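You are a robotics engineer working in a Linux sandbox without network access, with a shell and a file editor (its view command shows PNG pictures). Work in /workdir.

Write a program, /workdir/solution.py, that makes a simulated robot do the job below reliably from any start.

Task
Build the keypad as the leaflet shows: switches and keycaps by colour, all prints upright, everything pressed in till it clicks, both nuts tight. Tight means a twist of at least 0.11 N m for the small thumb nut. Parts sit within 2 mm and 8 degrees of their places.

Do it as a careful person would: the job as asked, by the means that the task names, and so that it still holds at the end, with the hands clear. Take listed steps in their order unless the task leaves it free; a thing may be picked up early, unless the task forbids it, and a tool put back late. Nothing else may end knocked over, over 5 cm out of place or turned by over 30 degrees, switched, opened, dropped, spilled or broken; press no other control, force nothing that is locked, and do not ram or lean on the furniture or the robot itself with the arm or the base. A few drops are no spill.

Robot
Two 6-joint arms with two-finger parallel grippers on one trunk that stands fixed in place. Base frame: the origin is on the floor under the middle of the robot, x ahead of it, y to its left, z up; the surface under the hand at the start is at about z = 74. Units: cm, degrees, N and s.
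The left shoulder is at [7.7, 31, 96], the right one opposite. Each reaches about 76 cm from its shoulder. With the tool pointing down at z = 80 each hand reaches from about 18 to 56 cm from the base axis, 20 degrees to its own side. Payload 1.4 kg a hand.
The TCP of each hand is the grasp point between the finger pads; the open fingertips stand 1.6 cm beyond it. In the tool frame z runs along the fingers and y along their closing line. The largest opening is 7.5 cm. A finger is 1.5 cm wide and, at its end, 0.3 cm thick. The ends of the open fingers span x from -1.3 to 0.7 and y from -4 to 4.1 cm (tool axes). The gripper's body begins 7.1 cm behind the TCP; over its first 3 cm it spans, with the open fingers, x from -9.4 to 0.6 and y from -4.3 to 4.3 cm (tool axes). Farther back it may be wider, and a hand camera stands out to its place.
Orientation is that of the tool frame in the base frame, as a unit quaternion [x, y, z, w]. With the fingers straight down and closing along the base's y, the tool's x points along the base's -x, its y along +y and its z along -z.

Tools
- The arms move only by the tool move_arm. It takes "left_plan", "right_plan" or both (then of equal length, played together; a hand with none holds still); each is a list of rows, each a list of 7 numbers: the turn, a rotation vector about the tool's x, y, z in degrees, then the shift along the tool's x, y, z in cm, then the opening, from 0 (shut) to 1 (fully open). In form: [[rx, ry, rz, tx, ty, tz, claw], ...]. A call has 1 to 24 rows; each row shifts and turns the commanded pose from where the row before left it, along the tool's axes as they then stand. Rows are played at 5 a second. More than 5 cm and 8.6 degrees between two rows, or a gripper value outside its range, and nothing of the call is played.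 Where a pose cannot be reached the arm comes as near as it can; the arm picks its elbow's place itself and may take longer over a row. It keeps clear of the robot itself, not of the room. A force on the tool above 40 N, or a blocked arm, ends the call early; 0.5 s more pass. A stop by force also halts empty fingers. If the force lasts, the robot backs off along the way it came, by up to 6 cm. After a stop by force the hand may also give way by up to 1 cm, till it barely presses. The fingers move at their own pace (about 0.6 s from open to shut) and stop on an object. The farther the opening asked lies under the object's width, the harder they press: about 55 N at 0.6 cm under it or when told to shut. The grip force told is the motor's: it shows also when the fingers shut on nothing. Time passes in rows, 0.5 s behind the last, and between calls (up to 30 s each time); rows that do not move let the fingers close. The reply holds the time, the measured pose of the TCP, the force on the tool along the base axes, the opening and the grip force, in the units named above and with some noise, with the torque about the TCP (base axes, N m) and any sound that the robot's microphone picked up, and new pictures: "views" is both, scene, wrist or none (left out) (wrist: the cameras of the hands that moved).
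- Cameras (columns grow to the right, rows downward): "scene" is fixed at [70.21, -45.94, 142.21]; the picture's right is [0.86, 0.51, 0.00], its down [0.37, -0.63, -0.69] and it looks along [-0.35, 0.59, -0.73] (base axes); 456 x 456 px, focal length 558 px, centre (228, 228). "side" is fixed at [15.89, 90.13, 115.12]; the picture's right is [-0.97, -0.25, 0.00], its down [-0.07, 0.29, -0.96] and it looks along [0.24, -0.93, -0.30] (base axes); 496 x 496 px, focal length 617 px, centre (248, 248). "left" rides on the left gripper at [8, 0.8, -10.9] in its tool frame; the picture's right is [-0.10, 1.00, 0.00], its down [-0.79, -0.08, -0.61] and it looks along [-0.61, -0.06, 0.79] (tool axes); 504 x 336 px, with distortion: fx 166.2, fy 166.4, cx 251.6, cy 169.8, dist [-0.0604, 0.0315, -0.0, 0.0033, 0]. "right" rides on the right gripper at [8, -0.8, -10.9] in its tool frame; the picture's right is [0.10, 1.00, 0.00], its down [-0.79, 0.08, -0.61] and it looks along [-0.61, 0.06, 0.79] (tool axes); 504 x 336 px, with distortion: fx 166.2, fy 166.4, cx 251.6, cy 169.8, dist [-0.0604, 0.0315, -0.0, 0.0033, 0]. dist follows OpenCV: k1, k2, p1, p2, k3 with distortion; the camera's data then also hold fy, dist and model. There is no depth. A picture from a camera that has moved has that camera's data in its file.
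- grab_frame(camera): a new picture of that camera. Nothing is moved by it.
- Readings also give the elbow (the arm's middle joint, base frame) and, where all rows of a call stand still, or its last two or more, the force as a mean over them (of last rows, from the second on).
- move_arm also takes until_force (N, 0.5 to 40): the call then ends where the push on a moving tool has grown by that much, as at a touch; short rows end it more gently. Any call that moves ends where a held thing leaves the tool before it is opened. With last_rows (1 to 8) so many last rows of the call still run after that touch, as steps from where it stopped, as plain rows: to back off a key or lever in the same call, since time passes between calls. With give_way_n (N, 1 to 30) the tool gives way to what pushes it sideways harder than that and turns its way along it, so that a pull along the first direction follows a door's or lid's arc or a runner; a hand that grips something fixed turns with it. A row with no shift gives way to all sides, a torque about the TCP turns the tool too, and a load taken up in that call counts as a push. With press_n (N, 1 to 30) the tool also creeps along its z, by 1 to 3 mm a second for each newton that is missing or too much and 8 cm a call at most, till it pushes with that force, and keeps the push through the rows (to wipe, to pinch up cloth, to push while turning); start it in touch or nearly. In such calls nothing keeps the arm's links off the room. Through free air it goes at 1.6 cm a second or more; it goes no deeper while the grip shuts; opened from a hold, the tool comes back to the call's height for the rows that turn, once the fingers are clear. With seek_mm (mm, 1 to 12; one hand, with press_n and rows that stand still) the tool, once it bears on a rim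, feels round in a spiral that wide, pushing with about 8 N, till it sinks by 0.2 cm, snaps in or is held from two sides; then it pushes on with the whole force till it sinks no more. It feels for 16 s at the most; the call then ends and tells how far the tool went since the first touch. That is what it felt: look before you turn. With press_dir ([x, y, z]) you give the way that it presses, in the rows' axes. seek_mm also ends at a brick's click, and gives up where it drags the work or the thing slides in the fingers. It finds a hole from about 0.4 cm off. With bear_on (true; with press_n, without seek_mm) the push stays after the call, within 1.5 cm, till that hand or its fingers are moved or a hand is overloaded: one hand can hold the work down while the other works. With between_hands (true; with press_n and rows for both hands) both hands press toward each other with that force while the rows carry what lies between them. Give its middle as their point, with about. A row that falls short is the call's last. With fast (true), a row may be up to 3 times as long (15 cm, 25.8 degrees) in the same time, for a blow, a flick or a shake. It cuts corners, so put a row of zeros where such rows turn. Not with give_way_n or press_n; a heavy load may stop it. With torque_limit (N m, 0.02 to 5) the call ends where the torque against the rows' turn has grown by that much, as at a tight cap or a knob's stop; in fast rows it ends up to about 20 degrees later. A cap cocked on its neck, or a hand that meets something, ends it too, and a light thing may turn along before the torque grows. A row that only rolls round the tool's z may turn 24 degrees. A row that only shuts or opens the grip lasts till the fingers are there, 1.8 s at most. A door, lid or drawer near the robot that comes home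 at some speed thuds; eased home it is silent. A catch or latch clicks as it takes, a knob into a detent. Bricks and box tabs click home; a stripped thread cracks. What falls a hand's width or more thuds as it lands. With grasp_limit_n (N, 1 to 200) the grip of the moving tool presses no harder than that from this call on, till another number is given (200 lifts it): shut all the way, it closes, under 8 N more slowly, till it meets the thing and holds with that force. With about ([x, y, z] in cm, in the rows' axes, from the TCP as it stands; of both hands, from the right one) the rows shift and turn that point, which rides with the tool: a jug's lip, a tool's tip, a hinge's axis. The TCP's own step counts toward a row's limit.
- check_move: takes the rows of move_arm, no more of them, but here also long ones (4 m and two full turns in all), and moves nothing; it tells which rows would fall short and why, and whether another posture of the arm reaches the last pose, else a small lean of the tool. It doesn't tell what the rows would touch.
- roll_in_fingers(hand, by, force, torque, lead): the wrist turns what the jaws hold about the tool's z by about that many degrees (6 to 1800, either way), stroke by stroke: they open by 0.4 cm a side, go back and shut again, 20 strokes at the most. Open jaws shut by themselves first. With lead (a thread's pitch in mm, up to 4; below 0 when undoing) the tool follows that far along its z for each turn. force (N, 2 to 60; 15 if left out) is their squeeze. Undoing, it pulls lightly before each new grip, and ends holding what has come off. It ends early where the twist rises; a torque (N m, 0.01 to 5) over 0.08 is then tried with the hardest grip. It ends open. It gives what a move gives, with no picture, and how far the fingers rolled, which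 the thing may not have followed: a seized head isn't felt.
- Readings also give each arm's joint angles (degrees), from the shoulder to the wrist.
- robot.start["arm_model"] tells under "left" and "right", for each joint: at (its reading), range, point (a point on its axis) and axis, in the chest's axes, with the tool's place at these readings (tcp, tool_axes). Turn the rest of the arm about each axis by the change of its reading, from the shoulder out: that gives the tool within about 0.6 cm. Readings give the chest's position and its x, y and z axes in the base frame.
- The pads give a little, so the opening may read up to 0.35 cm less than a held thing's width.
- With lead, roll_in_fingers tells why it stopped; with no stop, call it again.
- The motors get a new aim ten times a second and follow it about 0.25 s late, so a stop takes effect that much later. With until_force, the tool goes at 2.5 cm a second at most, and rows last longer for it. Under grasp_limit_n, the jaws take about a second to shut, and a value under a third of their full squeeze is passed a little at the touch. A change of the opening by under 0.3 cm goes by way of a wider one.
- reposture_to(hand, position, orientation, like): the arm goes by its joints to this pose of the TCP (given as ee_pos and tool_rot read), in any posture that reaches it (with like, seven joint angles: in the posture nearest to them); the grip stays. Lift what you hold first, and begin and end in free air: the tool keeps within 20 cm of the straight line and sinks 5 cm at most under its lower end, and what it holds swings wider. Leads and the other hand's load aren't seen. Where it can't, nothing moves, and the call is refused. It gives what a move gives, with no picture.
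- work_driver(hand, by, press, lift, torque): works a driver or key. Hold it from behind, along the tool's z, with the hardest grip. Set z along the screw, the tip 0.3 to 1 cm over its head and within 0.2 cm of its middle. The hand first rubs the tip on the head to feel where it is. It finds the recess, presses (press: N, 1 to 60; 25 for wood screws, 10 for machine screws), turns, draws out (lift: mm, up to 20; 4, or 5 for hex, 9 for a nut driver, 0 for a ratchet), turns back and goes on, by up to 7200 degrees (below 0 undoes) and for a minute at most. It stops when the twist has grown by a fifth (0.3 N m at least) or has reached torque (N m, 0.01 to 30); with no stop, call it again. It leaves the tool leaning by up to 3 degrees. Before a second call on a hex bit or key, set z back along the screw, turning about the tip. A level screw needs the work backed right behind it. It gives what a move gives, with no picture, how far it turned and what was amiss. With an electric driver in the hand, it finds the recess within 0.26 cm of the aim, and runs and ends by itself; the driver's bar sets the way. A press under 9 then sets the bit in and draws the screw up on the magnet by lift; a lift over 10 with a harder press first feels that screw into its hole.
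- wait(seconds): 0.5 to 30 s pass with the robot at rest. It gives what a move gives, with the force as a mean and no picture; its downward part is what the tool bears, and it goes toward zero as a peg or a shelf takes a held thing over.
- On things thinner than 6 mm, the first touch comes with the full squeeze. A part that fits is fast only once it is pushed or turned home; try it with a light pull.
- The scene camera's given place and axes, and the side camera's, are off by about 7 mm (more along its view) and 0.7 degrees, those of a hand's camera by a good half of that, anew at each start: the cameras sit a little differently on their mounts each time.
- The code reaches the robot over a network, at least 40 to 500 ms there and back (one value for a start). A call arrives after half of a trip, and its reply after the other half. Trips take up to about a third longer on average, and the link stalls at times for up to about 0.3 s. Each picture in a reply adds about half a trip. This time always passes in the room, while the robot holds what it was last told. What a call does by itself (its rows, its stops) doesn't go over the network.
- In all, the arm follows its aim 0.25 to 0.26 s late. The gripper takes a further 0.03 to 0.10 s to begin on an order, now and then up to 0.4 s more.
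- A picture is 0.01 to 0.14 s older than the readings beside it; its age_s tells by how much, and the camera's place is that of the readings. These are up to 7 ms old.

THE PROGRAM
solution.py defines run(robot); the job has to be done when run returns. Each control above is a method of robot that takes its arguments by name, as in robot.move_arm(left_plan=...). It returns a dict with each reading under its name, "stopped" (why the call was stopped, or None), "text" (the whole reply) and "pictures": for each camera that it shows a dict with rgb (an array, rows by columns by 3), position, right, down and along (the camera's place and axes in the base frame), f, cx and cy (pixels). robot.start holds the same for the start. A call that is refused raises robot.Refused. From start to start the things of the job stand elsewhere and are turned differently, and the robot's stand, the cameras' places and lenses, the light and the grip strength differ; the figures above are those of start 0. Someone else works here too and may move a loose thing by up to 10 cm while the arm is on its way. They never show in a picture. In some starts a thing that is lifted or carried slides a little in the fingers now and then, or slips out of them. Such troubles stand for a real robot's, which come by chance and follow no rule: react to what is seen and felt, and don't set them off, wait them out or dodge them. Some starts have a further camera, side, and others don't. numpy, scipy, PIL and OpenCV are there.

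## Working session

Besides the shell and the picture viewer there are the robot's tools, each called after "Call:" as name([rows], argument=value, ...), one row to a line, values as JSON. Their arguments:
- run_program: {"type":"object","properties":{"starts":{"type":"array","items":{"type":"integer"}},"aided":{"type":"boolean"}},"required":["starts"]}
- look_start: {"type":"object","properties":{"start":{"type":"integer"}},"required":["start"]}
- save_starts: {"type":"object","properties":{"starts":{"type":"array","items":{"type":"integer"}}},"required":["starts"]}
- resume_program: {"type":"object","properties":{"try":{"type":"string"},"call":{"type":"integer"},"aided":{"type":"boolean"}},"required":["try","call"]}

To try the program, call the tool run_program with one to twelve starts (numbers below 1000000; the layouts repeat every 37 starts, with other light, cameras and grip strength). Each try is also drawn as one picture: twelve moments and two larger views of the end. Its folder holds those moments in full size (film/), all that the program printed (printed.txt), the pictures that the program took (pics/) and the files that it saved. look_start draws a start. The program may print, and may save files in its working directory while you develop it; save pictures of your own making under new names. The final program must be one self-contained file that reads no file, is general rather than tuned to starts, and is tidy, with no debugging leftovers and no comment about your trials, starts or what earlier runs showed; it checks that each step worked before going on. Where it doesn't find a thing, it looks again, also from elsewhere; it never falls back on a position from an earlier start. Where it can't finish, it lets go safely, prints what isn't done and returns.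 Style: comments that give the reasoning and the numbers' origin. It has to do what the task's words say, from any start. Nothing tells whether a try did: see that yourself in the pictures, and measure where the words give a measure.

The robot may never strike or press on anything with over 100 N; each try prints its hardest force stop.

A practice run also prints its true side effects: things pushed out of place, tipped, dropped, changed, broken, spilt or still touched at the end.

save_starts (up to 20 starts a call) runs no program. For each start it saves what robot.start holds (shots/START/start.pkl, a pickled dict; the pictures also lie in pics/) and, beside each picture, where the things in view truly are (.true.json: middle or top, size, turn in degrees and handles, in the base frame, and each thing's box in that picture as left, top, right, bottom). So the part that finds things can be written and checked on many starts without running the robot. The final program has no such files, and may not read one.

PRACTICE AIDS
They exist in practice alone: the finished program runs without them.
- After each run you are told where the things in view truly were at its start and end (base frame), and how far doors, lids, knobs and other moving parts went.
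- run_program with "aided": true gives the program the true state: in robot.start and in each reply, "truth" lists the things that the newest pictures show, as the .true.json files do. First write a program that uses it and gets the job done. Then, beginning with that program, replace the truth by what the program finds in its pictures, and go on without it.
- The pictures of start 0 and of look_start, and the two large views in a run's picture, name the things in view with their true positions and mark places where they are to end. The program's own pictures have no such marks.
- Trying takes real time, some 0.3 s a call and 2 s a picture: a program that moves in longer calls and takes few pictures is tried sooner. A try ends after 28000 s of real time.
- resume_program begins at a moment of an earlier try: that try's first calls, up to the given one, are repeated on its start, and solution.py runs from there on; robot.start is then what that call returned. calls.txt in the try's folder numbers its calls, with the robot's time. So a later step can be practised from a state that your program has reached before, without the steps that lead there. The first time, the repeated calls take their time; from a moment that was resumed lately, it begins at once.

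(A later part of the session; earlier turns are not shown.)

```bash
cd /workdir; cat src/h_bench.py
```

```text
# ---------------------------------------------------------------- moving about and looking

CRUISE = TABLE + 8.7    # with the TCP so high, a held part passes 2 cm over the finished keypad
# Where each hand first looks from: x, y toward its own side, z, roll and lean. The postures differ
# widely, so that the joints' errors can be told apart.
SURVEY = [(30, 26, 91, 0, 0), (44, 23, 90, 70, 0), (46, 12, 87, -80, 0), (41, 3, 87, 0, 0),
          (31, 5, 87, 75, 0), (36, 12, 86, -20, 24), (27, 15, 89, -60, 0)]


class Bench:
    """The two arms at the table, and what they know of it."""

    def __init__(self, robot):
        self.ear = Ear()
        self.arms = [Arm(robot, side, self.ear) for side in ('left', 'right')]
        self.terrain, self.world, self.busy = Terrain(), None, None
        self.pad = Thing('base', Pose(), 'black')       # it takes on the shape of all that is put on it
        self.wanted = [('board', 'green'), ('plate', 'white'), *SMALL_PARTS]    # the parts that lie about
        self.clues, self.covered, self.decoys = [], [], []      # where things were lost, hidden or falsely found

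    def travel(self, arm, goal, opening=None, load=np.zeros((0, 3))):
        """Go up, across and down to a pose. load: the corners of a held part, in tool axes.
        The way across goes by the joints, so it stays within reach."""
        if self.busy not in (None, arm):
            self.park(self.busy)
        self.busy = arm
        arm.rebase()
        if opening:
            arm.claw = opening / FULL_OPENING
        hand = np.vstack([hand_points(FULL_OPENING), load])

        def lift(pose):
            return max(0, min(max(CRUISE - pose.p[2], self.terrain.lift(pose(hand))), TABLE + 17 - pose.p[2]))
        first, last = (arm.reach(arm.leant(pose.raised(lift(pose)))) for pose in (arm.tool, goal))
        pace = np.array([10, 8, 10, 14, 14, 18]) * (0.55 if len(load) else 1)    # degrees a row; gently with a part
        path = np.linspace(first, last, 2 + int(np.max(abs(last - first) / pace)))
        for joints in path[1:-1]:
            told, J = arm.chain.forward(joints)
            joints[1] += lift(arm.corrected(told, joints)[0]) / J[5, 1]

        def out(pose):
            """The robot keeps its hands off its body, but knows nothing of a long part in them."""
            return pose.moved([np.max(SLAB_FRONT + 2 - pose(load)[:, 0], initial=0), 0, 0])
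        across, end = [out(arm.chain.forward(joints)[0]) for joints in path], arm.chain.forward(arm.reach(goal))[0]
        poses = [*between(arm.aim, out(arm.aim), 1), *between(out(arm.aim), across[0], 3.5), *across, across[-1],
                 *between(across[-1], out(end), 2.5), *between(out(end), end, 1)]
        if not arm.follow(poses, fast=True):
            raise Trouble(f'the {arm.name} arm was stopped on its way')

    def park(self, arm):
        self.busy = None
        self.travel(arm, Pose([24, 38 * arm.side, 94], DOWN), FULL_OPENING)
        self.busy = None

    def allows(self, arm, *poses):
        """Can an arm go through these poses, once the other is out of its way?"""
        if arm.allows(*poses):
            return True
        if self.busy in (None, arm):
            return False
        self.park(self.busy)
        return arm.allows(*poses)

    def survey(self):
        """Look over the table with both hands, calibrate them by that, and list what lies there."""
        for arm in self.arms:
            self.park(arm)
        shots = []
        for arm in self.arms:
            for x, y, z, roll, lean in SURVEY:
                p = np.array([x, arm.side * y, z])
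                R = about_z(arm.bearing(p)) @ about_y(-lean) @ about_z(arm.side * roll) @ DOWN
                with suppress(Trouble):
                    self.travel(arm, arm.leant(Pose(p, R)))
                shots.append(arm.shoot())
            own = shots[-len(SURVEY):]
            arm.find_mount(own)
            arm.table_colour = table_colour(own)
            for shot in own:
                shot.locate()
                shot.mask_gripper()
        # The views of the middle go first, as they share the most spots.
        self.world = calibrate(self.arms, [shots[k + first] for first in (0, 7) for k in (3, 4, 5, 2, 1, 6, 0)])
        self.adopt(shots)
        self.update(shots)
        for thing in self.world.things:
            thing.sure &= thing.kind in LONG_PARTS or not self.terrain.crowded(thing.pose.p)

    def sight(self, shot, thing, reach, load):
        """The fit of a known thing in a picture, if it shows well there."""
        long = thing.kind in LONG_PARTS
        seen = shot.pose.inv()(thing.pose.p)
        if norm(seen) > 2.8 * (shot.pose.p[2] - TABLE) or not (long or seen[2] > 3 and shot.clear(shot.pixels(seen), 0)):
            return None
        others = joined(t.shape.hiding().at(t.pose) for t in self.world.things if t is not thing
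                        and norm(t.pose.p - thing.pose.p) < 5 + 9 * long + 9 * (t.kind in LONG_PARTS))
        spread = np.minimum(thing.spread, [0.03, 0.03, 0.1, 0.4, 0.4, 0.2]) + [0.003, 0.003, 0, 0, 0, 0.05]
        fit = Fit([shot], thing.shape, thing.pose, spread, reach, others + load + SLAB)
        if thing is self.pad and reach > 2 and fit.share < 0.7:
            # Among the many like edges of the keys a fit can catch on the wrong ones, so shifted starts are tried.
            fits = [Fit([shot], thing.shape, thing.pose * Pose([x, y, 0]), spread, reach, others + load + SLAB)
                    for x, y in ((-0.9, 0), (-0.45, 0), (0.45, 0), (0.9, 0), (0, -0.45), (0, 0.45))]
            first = fit  #D
            fit = max([fit, *fits], key=lambda other: other.count * (1.15 if other is fit else 1))
            if fit is not first: say('  refit', float(first.share), first.count, '->', float(fit.share), fit.count, (fit.pose.p - first.pose.p) @ thing.pose.R)  #D
        if long: shot.long[thing.kind] = (round(fit.share, 2), fit.count)  #D
        return fit if fit.share > 0.45 and (fit.count > 40 if long else fit.in_view > 0.5) else None

    def update(self, shots, load=NOTHING):
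        """Bring the map up to date with new pictures. Tells which things they show."""
        for shot in shots: shot.long = {}  #D
        for reach in (6, 2):
            fits = [(shot, thing, self.sight(shot, thing, reach, load)) for shot in shots for thing in self.world.things]
            fits = [(shot, thing, fit) for shot, thing, fit in fits if fit]
            self.world.adjust([Sighting(shot, thing, fit.pose, fit.info, fit.pull) for shot, thing, fit in fits],
                              keep=reach == 2)
        for shot, thing, fit in fits:
            if fit.in_view > 0.9:
                vote(shot, thing, thing.turns())
        for shot in shots:
            self.terrain.carve(shot, self.world.things)
            keep(self, shot, fits)  #D
        return [thing for _, thing, _ in fits]

    def look(self, arm, thing=None, load=NOTHING):
        """Take a picture, above all of one thing. Returns it, and whether that thing is where it was."""
        shot = arm.shoot()
        for other in self.world.things:
            # Anything may have been nudged; the thing in question is to follow this picture alone.
            self.world.loosen(other, np.minimum(other.spread, [0.01, 0.01, 0.02, 0.15, 0.15, 0.05])
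                              * (other.spread > 0.01) * (1 if other is thing else 0.1))
        shown = self.update([shot], load)
        arm.slip = shot.slip
        return shot, thing in shown

    def view(self, place, roll=0, height=CRUISE, thing=None):
        """Look at a place from above, with the nearer hand if it can."""
        for arm in sorted(self.arms, key=lambda arm: norm(place[:2] - arm.shoulder[:2])):
            outward = about_z(arm.bearing(np.r_[place[:2], 0]))
            p = arm.shoulder + outward[:, 0] * np.clip(norm(place[:2] - arm.shoulder[:2]) - 4, 27, 54)
            pose = Pose([max(p[0], 28), p[1], height], outward @ about_z(roll) @ DOWN)
            with suppress(Trouble):
                pose = arm.leant(pose.raised(min(8, self.terrain.lift(pose(hand_points(FULL_OPENING))))))
                if self.allows(arm, pose):
                    self.travel(arm, pose, FULL_OPENING)
                    break
        return self.look(self.busy or self.arms[0], thing)

    def missing(self):
        missing = list(self.wanted)
        for thing in self.world.things:
            if thing is not self.pad:
                missing.remove((thing.kind, thing.colour))
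        return missing

    def adopt(self, shots):
        """Add to the map what some new pictures show of the things that are missing."""
        long = [Thing(kind, Pose(), colour) for kind, colour in self.missing()[::-1] if kind in LONG_PARTS]
        for thing in long + [self.pad] * (self.pad not in self.world.things):
            pose = find_long(shots, thing, [t.pose for t in self.world.things if t.kind in LONG_PARTS
                                            and (t is not self.pad or len(shots) > 3)])
            say('  adopt', thing.name, pose and ps(pose))  #D
            if pose:
                thing.pose = pose if thing is not self.pad else standing(*pose.p[:2], pose.yaw)
                thing.sure = True
                self.world.add(thing)
        small = [part for part in self.missing() if part[0] not in LONG_PARTS]
        for score, thing in find_small(shots, small, self.world.things) if small else ():
            crowded = len(shots) < 4 and self.terrain.crowded(thing.pose.p)     # the survey has no terrain yet
            decoy = any(name == thing.name and norm(p - thing.pose.p) < 1.5 for name, p in self.decoys)
            if score > (0.72 if crowded or decoy else 0.4) and (thing.kind, thing.colour) in self.missing():
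                thing.sure = score > 0.8 and not crowded
                self.world.add(thing)
                if len(shots) < 14 or score < 0.8: say('  adopt', thing.name, ps(thing.pose), float(score))  #D
        if len(shots) == 14: say('  missing', self.missing())  #D

    def review(self, shots):
        """Go through pictures that the map has taken in already, for the things that are missing."""
        known = len(self.world.things)
        self.adopt(shots)
        for shot in shots:
            for thing in self.world.things[known:]:
                vote(shot, thing, thing.turns())
            self.terrain.carve(shot, self.world.things)

    def confirm(self, thing, shot, shown):
        """Is the thing what and where it was taken to be? If not, the map is put right by this picture."""
        if shown and thing.kind not in LONG_PARTS:
            score, found = identify([shot], thing.pose.p)
            say('  identify', thing.name, '->', found and found.name, float(score), 'votes', thing.votes)  #D
            least = 0.35 if thing.sure or not self.terrain.crowded(thing.pose.p) else 0.65
            shown = score > least and (found.name == thing.name or score < 0.6)
            thing.doubtful = score < 0.75
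        if not shown:
            say('  NOT THERE', thing.name, ps(thing.pose), shot.long)  #D
            self.world.drop(thing)
            self.clues.insert(0, thing.pose.p)
            self.decoys.append((thing.name, thing.pose.p))
            self.review([shot])
        thing.sure = shown or thing.sure and thing in self.world.things
        return thing in self.world.things and shown

    def search(self, place, turn=0):
        """Look at a place from two sides, for all that is missing. Returns the pictures."""
        shots = [self.view(place, turn + roll, CRUISE + 3)[0] for roll in (-35, 35)]
        self.review(shots)
        return shots

    def scenery(self, but=None):
        return joined(t.shape.hiding().at(t.pose) for t in self.world.things if t is not but)

    def examine(self, thing, foot):
        """See from near how a part lies at a place. Returns it as a stray, if it is there at all:
        a real one scores about 0.85 on the table and 0.55 among the keys."""
        shots = [self.view(foot, roll, TABLE + 5.5)[0] for roll in (-60, 0, 60)]
        score, pose = fit_stray(shots, thing, foot, self.scenery(but=thing))
        say('  stray!', thing.name, float(score), pose and ps(pose), clock(self))  #D
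        return Stray(thing.kind, thing.colour, pose) if score > 0.45 else None

    def spot_stray(self, kind, colour, shots):
        """Look in some pictures for a part that has fallen, and examine what they suggest."""
        thing = Thing(kind, Pose(), colour)
        score, pose = find_stray(shots, thing, self.scenery(), self.terrain)
        say('  stray?', thing.name, float(score), pose and ps(pose))  #D
        return self.examine(thing, Stray(kind, colour, pose).pose.p) if score > 0.35 else None
```

```bash
cd /workdir; cat src/i_carry.py
```

```text
# ---------------------------------------------------------------- taking and carrying parts

PATIENCE = 4000         # seconds; twice what the job takes
CRAMPED = 7             # a part that lies in the open costs 4 at most to pick up


class Hold:
    """A part in a hand. `pose` is the part's, print upright, in tool axes."""

    def __init__(self, grasp, thing, pose):
        self.grasp, self.arm, self.thing, self.pose = grasp, grasp.arm, thing, pose
        self.spec = SPECS[thing.kind]

    @property
    def firm(self):
        return -0.45 < self.arm.opening - self.grasp.width < 0.2    # the pads give by up to 0.35 cm

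    @property
    def corners(self):
        return self.pose(self.thing.shape.corners())

    def fit(self, shot, slides=(0,)):
        """The part's pose in a picture. The pads fix all but its place between them and its turn about
        their closing line. Its size tells too little of its distance, so its height in the jaws is left
        to be felt. slides: shifts along the pads to start from (cm). As shadows and prints make edges
        too, the fit that best parts the colours within from those without is taken."""
        shot, shape = copy.copy(shot), self.thing.shape
        shot.pose = self.arm.mount
        if self.thing.kind in (*LONG_PARTS, *WINDOWS):
            return self.fit_oblong(shot)
        fits = [Fit([shot], shape, self.pose.moved([x, 0, 0]), [0.02, 0.015, 0.03, 0.15, 0.05, 0.03], 3) for x in slides]
        best = max(fits, key=lambda fit: 0.5 * fit.share + parting(shot, shape, fit.pose)
                   - 0.25 * abs(fit.pose.p[0] - self.pose.p[0]))
        d = best.pose.minus(self.pose); say('  in hand', len(slides), float(best.share), parting(shot, shape, best.pose), np.degrees(d[:3]), d[3:])  #D
        return best

    def fit_oblong(self, shot):
        """An oblong part can swing in the jaws. A wide fit is believed only if it explains clearly more."""
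        if self.thing.kind in WINDOWS:
            near, wide = [0.02, 0.015, 0.03, 0.3, 0.05, 0.03], [0.04, 0.12, 0.05, 0.4, 0.06, 0.03]
        else:
            near = [0.02, 0.04, 0.03, 0.3, 0.05, 0.12]
            wide = [0.15, 0.15, 0.1, 0.4, 0.3, 0.4] if self.grasp.rough else [0.04, 0.12, 0.05, 0.4, 0.06, 0.3]
        best, pads = Fit([shot], self.thing.shape, self.pose, near, 4.5), Pose([0, 0, TIP - 0.3])
        first = best  #D
        for swing in (0, -10, 10, -20, 20, -30, 30):
            if not swing or best.share < 0.55:
                fit = Fit([shot], self.thing.shape, pads * Pose(R=about_y(swing)) * pads.inv() * self.pose, wide, 9)
                if fit.count > 1.2 * best.count + 5:
                    best = fit
        d = best.pose.minus(self.pose); say('  in hand', 'WIDE' if best is not first else '', float(first.share), float(best.share), best.count, np.degrees(d[:3]), d[3:])  #D
        return best


class Porter(Bench):
    """Picks parts up, carries them and sets them down."""

    def __init__(self, robot):
        super().__init__(robot)
        self.hold = self.trouble = None
        self.fumbles = []       # (arm, lean) of the grasps that failed to take up a stray

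    @contextmanager
    def trying(self):
        """Whatever goes wrong within is cleared up, so that it can be tried again."""
        if max(arm.reply['time_s'] for arm in self.arms) > PATIENCE:
            raise Failure('too much has gone wrong')
        try:
            yield
        except Trouble as trouble:
            say('  TROUBLE', trouble, clock(self))  #D
            self.trouble = trouble
            self.free_hand()
            self.find('base', None, self.pad.pose.p)

    def free_hand(self):
        """Get the hand into free air, and put back on the table what it still holds."""
        arm, hold = self.busy, self.hold
        if arm and arm.tool.p[2] < CRUISE - 3:
            if not hold and not arm.claw and arm.opening > 0.3:
                arm.grip(arm.opening + RELEASE)
            arm.shift([0, 0, HOVER], pace=1)
        for _ in range(3):
            if self.hold and arm.opening > 0.3:
                with suppress(Trouble):
                    self.set_down(Planner(self, hold.thing).spot(hold.grasp) or hold.thing.upright)
        if self.hold:
            self.hold = None
            self.lose(hold.thing, arm.tool.p, hold.thing.pose.p)

    def lose(self, thing, *places):
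        """List a part as missing, with the places where to look first."""
        self.wanted.append((thing.kind, thing.colour))
        self.clues[:0] = places

    def put_back(self, thing, pose):
        """List a part among those that lie about again. How a stray has come to rest has to be seen."""
        if isinstance(thing, Stray):
            return self.lose(thing, pose.p)
        thing.pose, thing.votes, thing.failures = pose, np.roll(thing.votes, -np.argmax(thing.votes)), []
        self.wanted.append((thing.kind, thing.colour))
        self.world.add(thing)

    def lower(self, arm, goal):
        """Bring the fingers down to a pose. Friction holds the joints back, so the miss is taken out step by
        step. It would take a centimetre of command to turn them round, so from too low they come anew."""
        offset = np.zeros(6)
        for k in range(5):
            start = arm.chain.forward(arm.reach(goal))[0].nudged(offset)
            arm.follow(between(arm.aim, start.raised(1.5), 2) + [start.raised(0.6)])
            for gain in (0.8, 0.7, 0.7, 0.7, 0.7):
                miss = goal.minus(arm.tool)
                if gain < 0.8 and miss[5] > -0.08 - 0.02 * k:
                    break
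                if miss[5] < -0.3 and arm.force[2] > 13:        # friction alone shows as 8 N at most
                    raise Trouble('a finger stands on something')
                arm.shift(miss * [1, 1, 1, 1, 1, gain], pace=1)
            miss = goal.minus(arm.tool)
            say('  lowered', k, np.degrees(miss[:3]), miss[3:])  #D
            if miss[5] < -0.5:
                raise Trouble('a finger stands on something')
            if miss[5] < 0.1 + 0.03 * k and norm(miss[3:5]) < 0.22 + 0.04 * k:
                return
            offset += (arm.aim.minus(start) + 0.5 * miss) * [1, 1, 1, 1, 1, 0] + np.eye(6)[5] * max(0, miss[5])
        raise Trouble('the fingers do not come to their place')

    def make_room(self, thing):
        """See that a hand can get at a small part. Tall things near it seem bigger than they are, till they
        have been seen from all sides. If it still lies too close among them, it is pushed out."""
        if Planner(self, thing).cramp() < CRAMPED:
            return
        place = thing.pose.p
        outward = unit((place - min((arm.shoulder for arm in self.arms), key=lambda p: norm(p - place))) * [1, 1, 0])
        views = [self.view(place + far * outward, roll, thing=thing) for far, roll in ((12, 0), (4, -90), (4, 90))]
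        if not self.confirm(thing, *max(views, key=lambda view: view[1])):
            raise Trouble(f'the {thing.name} is not where it was')
        planner = Planner(self, thing)
        cramp, place = planner.cramp(), thing.pose.p
        say('  CRAMPED', thing.name, float(cramp), clock(self))  #D
        way = cramp > CRAMPED and planner.shove(cramp - 3)
        if way:
            grasp, start, shift = way
            self.travel(grasp.arm, grasp.at(start).raised(HOVER), grasp.width)
            self.look(grasp.arm, thing)
            self.lower(grasp.arm, grasp.at(start.moved(thing.pose.p - place)))
            grasp.arm.shift(shift, pace=0.5)
            grasp.arm.rise(HOVER)
            self.world.drop(thing)
            self.clues.insert(0, place + 0.8 * shift)
            raise Trouble(f'the {thing.name} lay too close among other things')

    def pick(self, thing, grasp):
        arm, planned = grasp.arm, thing.upright
        thing.failures.append(grasp.key)
        self.travel(arm, grasp.at(planned).raised(HOVER), grasp.opening)
        shot, shown = self.look(arm, thing)
        if not (grasp.blind(planned) or self.confirm(thing, shot, shown)):
            raise Trouble(f'the {thing.name} is not where it was')
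        if norm(thing.upright.minus(planned)[:3]) > 0.5:
            thing.failures.pop()
            raise Trouble(f'the print of the {thing.name} points another way')
        goal = grasp.at(thing.upright)
        on_table = goal(hand_points(grasp.opening))[:, 2].min() < TABLE + 0.1
        self.lower(arm, goal.raised(0.3 * on_table))
        if on_table:        # the lower finger of tipped jaws leaves the table as they close, so they close in two steps
            arm.press(goal.p[2], 3)
            arm.grip(grasp.width + 0.5)
            arm.press(goal.p[2], 3)
        self.close_on(thing, grasp, thing.upright)
        arm.move(goal.raised(HOVER), pace=1.5)
        if grasp.blind(planned):
            self.travel(arm, goal.moved([9, 0, 5]), load=self.hold.corners)
        self.check_hold(self.look(arm, load=self.load)[0])
        if thing.kind in LONG_PARTS:
            self.covered.append(thing.pose.p)   # it may have lain on other parts
        thing.failures.pop()

    def close_on(self, thing, grasp, pose):
        """Shut the jaws on a part at a pose. They centre it and line it up with their pads."""
        seen, usual = grasp.arm.tool.inv() * pose, grasp.tool.inv()
        hold = Hold(grasp, thing, Pose([seen.p[0], usual.p[1], seen.p[2]], usual.R))
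        hold.arm.grip(0, grasp_limit_n=200)
        say('  grip', hold.arm.opening, 'off', seen.p - usual.p, 'F', hold.arm.force)  #D
        if not hold.firm:
            hold.arm.grip(grasp.opening)
            thing.sure = False
            raise Trouble(f'the jaws did not close on the {thing.name} as they should')
        self.hold = hold
        self.world.drop(thing)
        self.wanted.remove((thing.kind, thing.colour))

    @property
    def load(self):
        """The held part, as something that hides others."""
        return self.hold.thing.shape.hiding().at(self.hold.arm.tool * self.hold.pose) if self.hold else NOTHING

    def check_hold(self, shot):
        """Measure the held part in a picture that has the bare table behind it."""
        hold = self.hold
        fit = hold.fit(shot, 0.25 * np.arange(-3, 4)) if hold.firm else None
        shown = fit and fit.share > 0.42
        if shown:
            hold.pose = fit.pose
        if not shown or np.degrees(norm(hold.pose.minus(hold.grasp.tool.inv())[:3])) > 12:
            raise Trouble(f'the {hold.thing.name} has slipped')

    def carry(self, pose):
        """Take the held part to a pose."""
        self.travel(self.hold.arm, pose * self.hold.pose.inv(), load=self.hold.corners)
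        if not self.hold.firm:
            raise Trouble(f'the {self.hold.thing.name} has slipped')

    def let_go(self):
        """Most of the push is taken off first, lest the hand spring away. A little stays, as a catch holds little pull."""
        arm = self.hold.arm
        arm.push(-1.5 * UP)
        note(arm, 'eased')  #D
        arm.grip(self.hold.grasp.width + RELEASE)
        note(arm, 'opened')  #D
        self.hold = None
        arm.rise(HOVER)
        note(arm, 'risen')  #D

    def set_down(self, pose):
        hold, arm = self.hold, self.hold.arm
        goal = pose * hold.pose.inv()
        if not arm.solve(goal.raised(HOVER))[0]:
            goal = hold.grasp.at(pose)      # the table will turn a part that hangs askew back
        self.travel(arm, goal.raised(HOVER), load=hold.corners)
        arm.move(goal.raised(0.5), pace=1.5)
        arm.press(goal.p[2], 2.5)
        left = arm.tool * hold.pose
        say('  set down', ps(left), clock(self))  #D
        self.let_go()
        self.put_back(hold.thing, standing(*left.p[:2], left.yaw, (left if hold.thing.kind in LONG_PARTS else pose).p[2]))

    def right(self, stray):
        """Pick up a part that has fallen, and set it down on the table more nearly upright."""
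        grasp, pose = Planner(self, stray).righting(self.fumbles)
        arm, goal = grasp.arm, grasp.at(stray.pose)
        self.fumbles.append((arm, grasp.lean))
        self.clues.insert(0, stray.pose.p)
        self.travel(arm, goal.raised(HOVER), grasp.opening)
        self.look(arm, load=stray.shape.hiding().at(stray.pose))
        self.lower(arm, goal)
        self.close_on(stray, grasp, stray.pose)
        self.fumbles.clear()
        arm.rise(HOVER)
        self.set_down(pose)

    def verify(self, thing):
        """Look at a thing that is in doubt. A switch or a knob on its side can pass for one that stands."""
        if not self.confirm(thing, *self.view(thing.pose.p, thing=thing)):
            return False
        stray = thing.doubtful and thing.kind in ('switch', 'knob') and self.examine(thing, thing.pose.p)
        if stray and 60 < stray.lie.tilt < 125:
            self.world.drop(thing)
            self.right(stray)
            raise Trouble(f'the {stray.name} had fallen')
        return True

    def find(self, kind, colour, near):
        """A thing of this kind, the nearest to a point. If none is known, look where things were last seen,
        then over the whole table, and once more from other sides. A part that has fallen is set upright."""
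        grid = [np.array([self.terrain.edge + x, y * side]) for side, ys in ((1, (8, 26)), (-1, (26, 8)))
                for y in ys for x in (10, 28, 42)[::1 if y == 8 else -1]]
        shots = []
        for place, turn in [*product(self.clues[:2] + self.covered, [0]), *product(grid, [0]), *product(grid, [50]), (None, 0)]:
            for _ in range(4):
                known = [t for t in self.world.things if t.kind == kind and (t is self.pad or t.colour == colour)]
                thing = min(known, key=lambda t: norm(t.pose.p - near) + 50 * (not t.sure), default=None)
                if thing and (thing.sure or self.verify(thing)):
                    return thing
            stray = shots and kind not in LONG_PARTS and self.spot_stray(kind, colour, shots)
            if stray:
                self.right(stray)
                raise Trouble(f'the {stray.name} had fallen')
            if place is not None:
                say('  search', kind, colour, place, turn)  #D
                shots = self.search(place, turn)
        raise Failure(f'the {colour} {kind} is nowhere to be seen')

    def take_back(self, thing, pose):
        """A part that was let go at a pose on the keypad is not fast there: bring it back to the table."""
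        self.lose(thing, pose.p)
        part = thing.kind, thing.colour
        missing = self.missing().count(part)
        shots = self.search(pose.p)
        if self.missing().count(part) == missing:
            self.right(self.spot_stray(*part, shots) or Stray(*part, pose))

    def look_at_pad(self, arm):
        shot, shown = self.look(arm, self.pad, self.load)
        say('  pad', ps(self.pad.pose), shot.long.get('base'), 'slip', np.degrees(shot.slip[:3]), shot.slip[3:], clock(self))  #D
        if not shown:
            self.pad.sure = False
            raise Trouble('the keypad is not where it was')
        return shot

    def hover(self, grasp, seat):
        """Bring open jaws over a seat on the keypad, and look. Returns where that seat is."""
        self.travel(grasp.arm, grasp.at(self.pad.pose * seat).raised(HOVER), grasp.opening)
        self.look_at_pad(grasp.arm)
        return self.pad.pose * seat
```

```bash
cd /workdir; cat src/k_job.py
```

```text
# ---------------------------------------------------------------- the job

# The leaflet's steps: what goes where.
STEPS = [('board', 'green', (0, 0)), ('plate', 'white', (0, 0)), *[('nut', 'brass', place) for place in STUDS],
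         ('display', 'navy', WINDOWS['display']), ('controller', 'purple', WINDOWS['controller']),
         *[(kind, colour, place) for kind in ('switch', 'cap') for colour, place in zip(KEY_COLOURS, KEYS)],
         *[('knob', 'black', place) for place in SHAFTS]]

# A part with a catch, once it is on the keypad: its seat, and the grasp that put it there.
Seated = namedtuple('Seated', 'thing seat grasp')


class Stud:
    """A stud, and how far its nut has been turned down."""

    def __init__(self, place):
        self.seat = Pose([*place, 2.65])        # of the nut halfway down; the fingers keep this height throughout
        self.turned, self.tight = 0, False      # degrees
        # In motion the joints' friction no longer bears the arm, and it sags; this offset makes up for it.
        self.offset, self.hurry = 0.45 * UP, True


class Job(Porter):

    def __init__(self, robot):
        super().__init__(robot)
        self.todo, self.seated, self.studs = list(STEPS), [], []
        self.given_up = 0                       # loose catches that would not take again
        self.old_pops = self.reworks = 0        # pops that tell of no strain any more; how often the nuts were undone

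    @property
    def loose(self):
        """How many of the parts on the keypad are not held by their catch."""
        return len(self.seated) - self.ear.snaps + self.ear.pops

    def build(self):
        self.survey()
        self.find('base', None, self.pad.pose.p)
        while self.todo:
            kind, colour, place = self.todo[0]
            if kind in ('cap', 'knob'):
                self.secure()       # the caps leave little room for turning a nut
            self.install(kind, colour, Pose([*place, SPECS[kind].seat]))
            self.mend(place)
            self.todo.pop(0)
        self.given_up = 0
        self.mend()
        self.secure()
        if self.loose > 0:
            raise Failure(f'{self.loose} of the catches would not hold')

    def install(self, kind, colour, seat):
        """Bring one part to its seat on the keypad and make it fast, trying anew after whatever goes wrong."""
        tried = []      # (arm, heading on the keypad); another hand or side sees with other errors
        for _ in range(12):
            with self.trying():
                self.mend(seat.p[:2])
                thing = self.find(kind, colour, self.pad.pose(seat.p))
                say('PART', thing.name, ps(thing.pose), 'votes', thing.votes, clock(self))  #D
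                if kind not in LONG_PARTS:
                    self.make_room(thing)
                grasp, pose, final = Planner(self, thing).plan(self.pad.pose * seat, tried)
                part = Seated(thing, self.pad.pose.inv() * pose, grasp)
                self.pick(thing, grasp)
                if not final:
                    self.set_down(pose)
                    continue
                tried.append((grasp.arm, round(grasp.heading + part.seat.yaw) % 360))
                before = copy.copy(self.ear)
                self.insert(part.seat)
                d = (grasp.arm.tool * self.hold.pose).minus(self.pad.pose * part.seat); say('  IN', thing.name, grasp.arm.name, 'residual', d[3:] @ grasp.arm.tool.R, d[3:] @ self.pad.pose.R, clock(self))  #D
                if kind in LONG_PARTS:
                    self.lay(part)
                elif kind == 'nut':
                    self.screw(part)
                else:
                    self.latch(part, before)
                after(self, grasp.arm, thing, part.seat)  #D
                return
        raise Failure(f'the {colour} {kind} would not go in ({self.trouble})')

    # -------- into the seat

    def insert(self, seat):
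        """Put the held part into its seat, which is given in the keypad's axes."""
        hold, arm, spec = self.hold, self.hold.arm, self.hold.spec
        long, hole = hold.thing.kind in LONG_PARTS, Hole(spec.play)
        rim = seat.raised(spec.rim - spec.seat)
        # The first taps are meant to miss, and tell the rim's height. A cap goes to where it has no neighbour yet.
        misses = np.array([(0.5, -0.35, 0), (0.5, 0.35, 0), (0.3, -0.55, 0)] if hold.thing.kind == 'cap'
                          else [(0, -0.4, 0), (0.4, 0, 0), (0, 0.4, 0)])
        aside, rounds = long, 0
        while rounds < 3:
            if aside:
                self.carry(self.beside(rim, long))
                self.check_hold(self.look_at_pad(arm))
            self.carry(self.pad.pose * rim.moved(misses[0]).raised(1.5))
            if not long:
                shot = self.look_at_pad(arm)
                if not aside and norm(hold.fit(shot).pose.p - hold.pose.p) > 0.15:
                    aside = True
                    continue
            if self.feel(rim, hole, list(misses @ self.pad.pose.R.T)):
                return
            arm.rise(2)
            aside, rounds = True, rounds + 1
        raise Trouble(f'the {hold.thing.name} finds no hole')

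    def beside(self, pose, whole):
        """A pose for the held part beside the keypad, where it hides none of it and has the bare table
        behind it. With `whole`, the camera is to have both ends of the keypad in its picture."""
        arm, tool = self.hold.arm, pose * self.hold.pose.inv()
        across = 7.5 * np.sign(self.pad.pose.inv()(arm.shoulder)[1]) - pose.p[1]
        tools = [arm.leant(self.pad.pose * tool.moved([along * np.sign(tool.R[0, 0]), across, 2.5])) for along in (0, 2, 4, 6)]
        ends = self.pad.pose(np.array([(-8.9, 0, 2), (8.9, 0, 2)]))
        best = tools[0]
        for further in tools[1:] if whole else ():
            seen = (best * arm.mount).inv()(ends)
            if min(seen[:, 1] / seen[:, 2]) > -0.9 or not (arm.solve(further)[0] and self.allows(arm, further)):
                break
            best = further
        return best * self.hold.pose

    def feel(self, rim, hole, misses):
        """Tap the held part about till it goes in. rim: its pose on the hole's rim, in the keypad's axes.
        misses: offsets at which it is sure to land on the rim."""
        hold, kind, before = self.hold, self.hold.thing.kind, copy.copy(self.ear)
        long, cap = kind in LONG_PARTS, kind == 'cap'
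        step = 0.115 if cap else 0.15       # a drop that tells of the hole; a cap sinks by 0.19 cm only
        dip = step if long or cap else 0.07         # a tight fit may take less than that, so less is worth a press
        # The fit of a held part is off along the line of sight by this much, as measured against the holes.
        tapper = Tapper(hold, self.pad.pose * rim * hold.pose.inv() * Pose([0.1 if long else 0.04, 0, 0]), misses[0])
        level, landings, jams = -0.45, [], 0
        for _ in range(15):
            aim = misses[0] if misses else hole.best
            landed = tapper.tap(aim)
            say('   ref' if misses else '   tap', 'aim', (tapper.target.p - tapper.goal.p)[:2], 'at', landed, 'F', float(hold.arm.force[2]), heard(hold.arm))  #D
            TAPS.append((hold.thing.name, hold.arm.name, tapper.goal.p, tapper.goal.R, hold.arm.tool.minus(tapper.goal), self.pad.pose.R, bool(misses) and not landings, hold.pose.p, hold.arm.mount.p))  #D
            sunk = 0
            if landed[2] < level - dip and norm(landed[:2]) < Hole.REACH and self.ear.snaps == before.snaps:
                # A cap is not pressed while it is held: the jaws would lever the switch out from under it.
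                sunk = 1 if cap else self.press_in(tapper.goal.p[2] + level)
            # What jams halfway twice is in its hole, and will go on once the jaws let go of it.
            jams += sunk > 0.35 and landed[2] < level - step and kind in ('switch', *WINDOWS)
            if cap and self.ear.pops > before.pops and self.ear.snaps == before.snaps:
                raise Trouble('a catch has let go under the taps')
            if self.ear.snaps > before.snaps or sunk > 0.6 or jams > 1:
                TAPS.append('in')  #D
                return True
            if misses and landed[2] > 0.45 and not long:    # on a neighbour, or it has slid in the jaws
                return False
            landings.append(landed)
            if misses:
                # A miss that has slid toward the middle, or a first one that lands low, may have hit all the same.
                sure = norm(landed[:2]) > 0.7 * norm(aim) and (landed[2] > -SINK - step or len(landings) > 1)
                misses = [] if sure else misses[1:]
                level = level if misses else self.gauge(tapper, hole, landings, step)
            elif level + step < landed[2] < 0.45 and not (cap and landed @ self.pad.pose.R[:, 0] < 0.1):
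                level = landed[2]       # this is the rim, so the tap before was in the hole
                hole.found(landings[-2] * min(1, 0.3 / norm(landings[-2][:2])))
            else:
                hole.missed(landed)
        return False

    def gauge(self, tapper, hole, landings, step):
        """The height at which the tool lands on the rim, from the first taps."""
        low, level = min(landings, key=lambda p: p[2]), max(p[2] for p in landings)
        if low[2] < level - step and norm(low[:2]) < Hole.REACH:
            hole.found(low)
            return level
        if self.hold.thing.kind in LONG_PARTS:
            return min(level, 0.3)
        height = np.clip(level + SINK, -0.4, 0.4)
        tapper.follow_ray(height)
        return level - height

    def press_in(self, rim):
        """Press lightly, and tell what part of the way from the rim's height to the seat the tool gets down."""
        arm, depth = self.hold.arm, self.hold.spec.rim - self.hold.spec.seat
        arm.press(max(rim - depth, arm.tool.p[2] - 1), 6)
        say('   press sunk', float(rim - arm.tool.p[2]), 'of', depth, 'F', arm.force, heard(arm))  #D
        return (rim - arm.tool.p[2]) / depth

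    # -------- board and plate

    def lay(self, part):
        """Let go of the board or the plate on the studs. These have play in their holes, but the catches
        hold only if the two lie true to each other. So their long edges are squeezed flush."""
        thing, arm = part.thing, part.grasp.arm
        self.let_go()
        if thing.kind == 'plate':
            with suppress(Trouble):
                self.lower(arm, part.grasp.at(self.pad.pose * part.seat).raised(-0.45))     # down to the board's edge
                arm.grip(0, grasp_limit_n=15)
                say('  squeeze', arm.opening, arm.force @ self.pad.pose.R, self.pad.pose.inv()(arm.tool.p))  #D
                arm.grip(part.grasp.width + RELEASE)
            arm.rise(HOVER)
        self.check_level(part)
        self.pad.colour = thing.colour
        self.pad.shape = thing.shape.at(part.seat) + (self.pad.shape if thing.kind == 'board' else self.pad.shape.hiding())

    def check_level(self, part):
        """Board and plate make no click, so a picture has to show that they are down on both studs.
        On a stud's tip they would be 1.3 cm higher there."""
        thing, pose = part.thing, self.pad.pose * part.seat
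        shot = self.look(part.grasp.arm, load=thing.shape.hiding().at(pose))[0]
        fits = [Fit([shot], thing.shape, pose * Pose([0, 0, 0.65 * abs(ends)], about_y(5 * ends)), [0.05, 0.1, 0.05, 0.4, 0.4, 0.5], 6)
                for ends in (0, -1, 1)]
        fit = max(fits, key=lambda fit: fit.count * (1.2 if fit is fits[0] else 1))
        studs = np.c_[STUDS, [0, 0]]
        off = fit.pose(studs) - pose(studs)
        say('  level', [f.count for f in fits], float(fit.share), off.ravel())  #D
        if fit.share < 0.3 or np.linalg.norm(off, axis=1).max() > 0.7:
            self.put_back(thing, fit.pose)
            raise Trouble(f'the {thing.name} does not lie flat on its studs')

    # -------- catches

    def latch(self, part, before):
        """Let go of a part with a catch, and see that it clicks. Out of the jaws it finds its own middle.
        If it does not click under a finger either, it sits wrong, and is taken out again. So is a cap
        whose switch may have come loose, as that could not be pressed home under a fast cap."""
        felt = self.pad.pose.inv()((part.grasp.arm.tool * self.hold.pose).p) - part.seat.p
        self.let_go()
        for offset in (felt, None, None):
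            if self.ear.snaps == before.snaps and (part.thing.kind != 'cap' or self.ear.pops == before.pops):
                with self.trying():
                    self.poke(part, (8, 14), offset)
        if self.ear.snaps == before.snaps:
            say('  TAKE OUT', part.thing.name)  #D
            self.take_back(part.thing, self.pad.pose * part.seat.raised(0.15))
            raise Trouble(f'the {part.thing.name} does not click')
        self.seated.append(part)
        self.pad.shape += part.thing.shape.at(part.seat)

    def planner_at(self, thing, pose):
        """A planner for work on a thing that is on the keypad, among the other parts there."""
        planner = Planner(self, thing)
        planner.neighbours[pose] = joined(part.thing.shape.hiding().at(self.pad.pose * part.seat)
                                          for part in self.seated if part.thing is not thing)
        return planner

    def way_to_poke(self, part):
        """The back edge of a finger slopes, and must not come down on a taller neighbour."""
        pose = self.pad.pose * part.seat
        planner = self.planner_at(part.thing, pose)
        pokes = [Poke(arm, part.thing, heading, lean) for arm, heading, lean in product(self.arms, range(0, 360, 30), LEANS)]
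        costs = [planner.strain(poke, pose, (0,), 0.6) + 2 * (poke.lean / 20) ** 2 + abs(poke.lean) / 20 for poke in pokes]
        for k in np.argsort(costs)[:20]:
            if costs[k] < np.inf and planner.allowed(pokes[k], pose):
                say('  way to poke', part.thing.name, pokes[k].arm.name, pokes[k].heading, pokes[k].lean, float(costs[k]))  #D
                return pokes[k]
        raise Trouble(f'no hand can press on the {part.thing.name}')

    def poke(self, part, forces, felt=None):
        """Press on a part with the shut fingertips, with one force after another till it clicks.
        felt: where the hand has just felt the part, from its seat; else it looks anew."""
        if felt is None:
            grasp = self.way_to_poke(part)
            goal = grasp.at(self.hover(grasp, part.seat))
        else:
            grasp = Poke(part.grasp.arm, part.thing, part.grasp.heading, part.grasp.lean)
            goal = grasp.at(self.pad.pose * part.seat.moved(felt * [1, 1, 0]))
        arm, snaps = grasp.arm, self.ear.snaps
        # The shoulder alone makes the touch, with 3 N. In free air the wrist's lead would swing the finger off.
        swing = arm.chain.forward(arm.reach(goal))[1] @ SHOULDER
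        arm.grip(0)
        self.lower(arm, goal.nudged(0.5 * swing / swing[5]))
        arm.glide(arm.command + (0.9 - 0.5 / swing[5]) * SHOULDER, 2, 1)
        say('   touch', part.thing.name, arm.name, grasp.lean, goal.minus(arm.tool)[3:] @ self.pad.pose.R, 'F', arm.force, heard(arm))  #D
        for force in forces:
            if self.ear.snaps == snaps:
                arm.press(goal.p[2], force)
                say('   poke', force, part.thing.name, goal.minus(arm.tool)[3:] @ self.pad.pose.R, 'F', arm.force, heard(arm), clock(self))  #D
        arm.push(-1.5 * UP)
        note(arm, 'eased')  #D
        arm.rise(HOVER)
        note(arm, 'risen')  #D

    def mend(self, place=(0, 0)):
        """After a pop, press on the parts till all catches hold again, first those near the place of the work.
        The older caps come last: they seldom come off, and a press can pop them. Catches that pop again and
        again are strained by the plate, so then the nuts are undone a little, and the plate can follow them."""
        self.given_up = min(self.given_up, max(self.loose, 0))
        capped = [part.thing.colour for part in self.seated if part.thing.kind == 'cap']
        suspects = sorted((part for part in self.seated if part.thing.kind != 'switch' or part.thing.colour not in capped),
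                          key=lambda part: norm(part.seat.p[:2] - place))
        old = [part for part in suspects if part.thing.kind == 'cap' and part is not self.seated[-1]]
        fresh = [part for part in suspects if part.thing.kind != 'cap' or part is self.seated[-1]]
        for forces, part in [*product([(8,), (8, 14)], fresh), *product([(8, 14)], old + fresh + old)]:
            if self.loose <= self.given_up:
                return
            if self.ear.pops > self.old_pops + 1 and self.reworks < 3 and all(stud.tight for stud in self.studs):
                self.reworks += 1
                for stud in self.studs:
                    with self.trying():
                        self.slacken(stud)
                return self.mend(place)
            with self.trying():
                self.poke(part, forces)
        if self.loose > self.given_up: say('WRITE OFF', clock(self))  #D
        self.given_up = max(self.given_up, self.loose)

    # -------- nuts

    def screw(self, part):
        """Let go of a nut on its stud's tip, and screw it down."""
        self.let_go()
        stud = Stud(part.seat.p[:2])
        if not self.tighten(stud):
            self.take_back(part.thing, self.pad.pose * part.seat)
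            raise Trouble('the nut has fallen off its stud')
        self.studs.append(stud)
        self.pad.shape += part.thing.shape.at(stud.seat.raised(-0.25))

    def secure(self):
        """Tighten the nuts if they were undone."""
        self.old_pops = self.ear.pops
        if not all(stud.tight for stud in self.studs):
            if not all(map(self.tighten, self.studs)):
                raise Failure('a nut is gone from its stud')
            self.mend()
            self.secure()

    def tighten(self, stud):
        """Turn a nut till it is tight. Tells whether there is one: the jaws have three tries to find it."""
        empty = 0
        for _ in range(20):
            if stud.tight or empty > 2:
                return stud.tight
            with self.trying():
                empty = 0 if self.run_down(stud) else empty + 1
        raise Failure('a nut does not get tight')

    def stroke(self, stud):
        """The longest row of grasps, clockwise, through which one hand can turn a nut."""
        nut = self.pad.pose * stud.seat
        planner, rows = self.planner_at(Thing('nut', nut, 'brass'), nut), []
        for arm, lean in product(self.arms, (0, 8, 16, 24, 32)):
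            ahead = round(arm.bearing(nut.p) - nut.yaw)
            grasps = [Grasp(arm, planner.spec.handle, ahead + heading, lean) for heading in range(120, -121, -8)]
            for fine, row in groupby(grasps, lambda grasp: planner.strain(grasp, nut, room=0.5) < 3.5):
                rows += [list(row)] if fine else []
        for row in sorted(rows, key=lambda row: -len(row) / (1 + row[0].lean / 25)):
            for part in (row, row[len(row) // 3:], row[:-len(row) // 3]):
                if len(part) > 4:
                    tools = [grasp.at(nut) for grasp in (part[0], part[len(part) // 2], part[-1])]
                    if self.allows(part[0].arm, tools[0].raised(HOVER), *tools):
                        return part
        raise Trouble('no hand can turn the nut')

    def run_down(self, stud):
        """Turn a nut stroke by stroke, till it stops or the hand has to look again. Tells whether the jaws found it."""
        grasps = self.stroke(stud)
        arm, opening = grasps[0].arm, grasps[0].opening
        say('SCREW', arm.name, grasps[0].lean, len(grasps) * 8, clock(self))  #D
        nut = self.hover(grasps[0], stud.seat)
        path = [arm.reach(grasp.at(nut)) for grasp in grasps]
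        self.lower(arm, grasps[0].at(nut))
        while True:
            if stud.turned > 6000:
                raise Failure('a nut turns without end')
            # The thread has 6 turns. For the first 5 a light grip, which slips at 0.12 N m, allows speed.
            gently = stud.turned > 1800
            arm.grip(0, grasp_limit_n=200 if gently else 20)
            found = abs(arm.opening - 1.5) < 0.3
            push = (1.5 if 500 < stud.turned < 2600 else 3) * -UP       # more while the thread is to take
            poses = [arm.chain.forward(joints + arm.lead(joints, push))[0].moved(stud.offset) for joints in path]
            if gently:
                poses = [half for a, b in zip(poses, poses[1:]) for half in (a.nudged(b.minus(a) / 2), b)]
            if not found or not arm.follow(poses, **{'torque_limit': 0.2} if gently else {'fast': True}):
                stud.tight = found and 'torque' in str(arm.reply['stopped']) and self.twist(arm, nut, opening)
                break
            stud.turned += 8 * (len(grasps) - 1)
            miss = grasps[-1].at(nut).minus(arm.tool); say('   turned', stud.turned, 'w', arm.opening, miss[3:], float(np.degrees(miss[2])), 'T', arm.reply[arm.name + '_torque'], heard(arm), clock(self))  #D
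            if not self.wind_back(stud, arm, path, opening):
                break
        say('  stopped', stud.turned, found, stud.tight, arm.opening, clock(self))  #D
        arm.grip(opening)
        arm.rise(HOVER)
        return found

    def wind_back(self, stud, arm, path, opening):
        """Take the open jaws back to the start of a stroke. Tells whether they have got there."""
        free = [arm.chain.forward(joints)[0] for joints in path]
        start = arm.corrected(free[0], path[0])[0].nudged(arm.slip)
        arm.claw = opening / FULL_OPENING
        arm.follow([free[-1].moved(stud.offset)] * 2)
        arm.follow([pose.moved(stud.offset) for pose in free[::-2 if stud.hurry else -1] + free[:1]], fast=True)
        miss = start.p - arm.tool.p
        say('   back', miss, 'offset', stud.offset)  #D
        stud.offset = np.clip(stud.offset + 0.6 * miss, -0.9, 0.9)
        if norm(miss[:2]) > 0.35 or abs(miss[2]) > 0.25:
            arm.follow([free[0].moved(stud.offset + 0.4 * miss)])
            say('    then', start.p - arm.tool.p)  #D
        if norm((start.p - arm.tool.p)[:2]) < 0.45:
            return True
        stud.offset[:2], stud.hurry = 0, False      # a finger that lags can hook on the shaft next to the nut
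        return False

    def twist(self, arm, nut, opening):
        """Take a new grip and twist slowly: a tight nut stops the wrist again at once. The task asks for
        0.11 N m; the stop is at 0.2, which the thread bears well."""
        start, axis = arm.aim, Pose(arm.aim(arm.tool.inv()(nut.p)))
        back = 16 if wrap(np.degrees(np.arctan2(-start.R[0, 1], start.R[1, 1])) - arm.bearing(start.p)) < 0 else 0
        turns = [axis * Pose(R=about_z(angle)) * axis.inv() * start for angle in range(back, back - 21, -2)]
        arm.grip(opening)
        arm.follow(turns[:1])
        arm.grip(0, grasp_limit_n=200)
        arm.follow(turns, torque_limit=0.2)
        say('  twist', arm.reply['stopped'], 'T', arm.reply[arm.name + '_torque'], 'at', float(np.degrees(arm.read.minus(start)[2])), heard(arm))  #D
        return 'torque' in str(arm.reply['stopped'])

    def slacken(self, stud):
        """Turn a nut back by up to a quarter turn, which frees the plate under it."""
        grasps = self.stroke(stud)
        arm, grasps = grasps[0].arm, grasps[max(0, len(grasps) // 2 - 6):][:12][::-1]
        say('SLACKEN', arm.name, len(grasps) * 8, clock(self))  #D
        nut = self.hover(grasps[0], stud.seat)
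        path = [arm.reach(grasp.at(nut)) for grasp in grasps]
        self.lower(arm, grasps[0].at(nut))
        arm.grip(0, grasp_limit_n=200)
        stud.tight, stud.turned = False, 2000
        arm.play([joints + arm.lead(joints, -5 * UP) for joints in path])
        arm.push(-1.5 * UP)
        arm.grip(grasps[0].opening)
        arm.rise(HOVER)


def run(robot):
    robot = Counted(robot)  #D
    job = Job(robot)
    try:
        job.build()
        print('The keypad is built.')
    except (Trouble, Failure) as failure:
        job.free_hand()
        undone = [f'{colour} {kind}' for kind, colour, _ in job.todo] + ['tightening a nut' for s in job.studs if not s.tight]
        print(f'Not finished: {failure}. Still to do:', ', '.join(undone) or 'pressing home what is loose')
    except TimeUp:  #D
        say('TIME UP'); print('TIME UP'); dump(job); return  #D
    except Exception as error:  #D
        import traceback; say('CRASH', traceback.format_exc()); print('CRASH', repr(error)[:100])  #D
    wrap_up(job)  #D
    if job.busy:
        with suppress(Trouble):
            job.park(job.busy)
```

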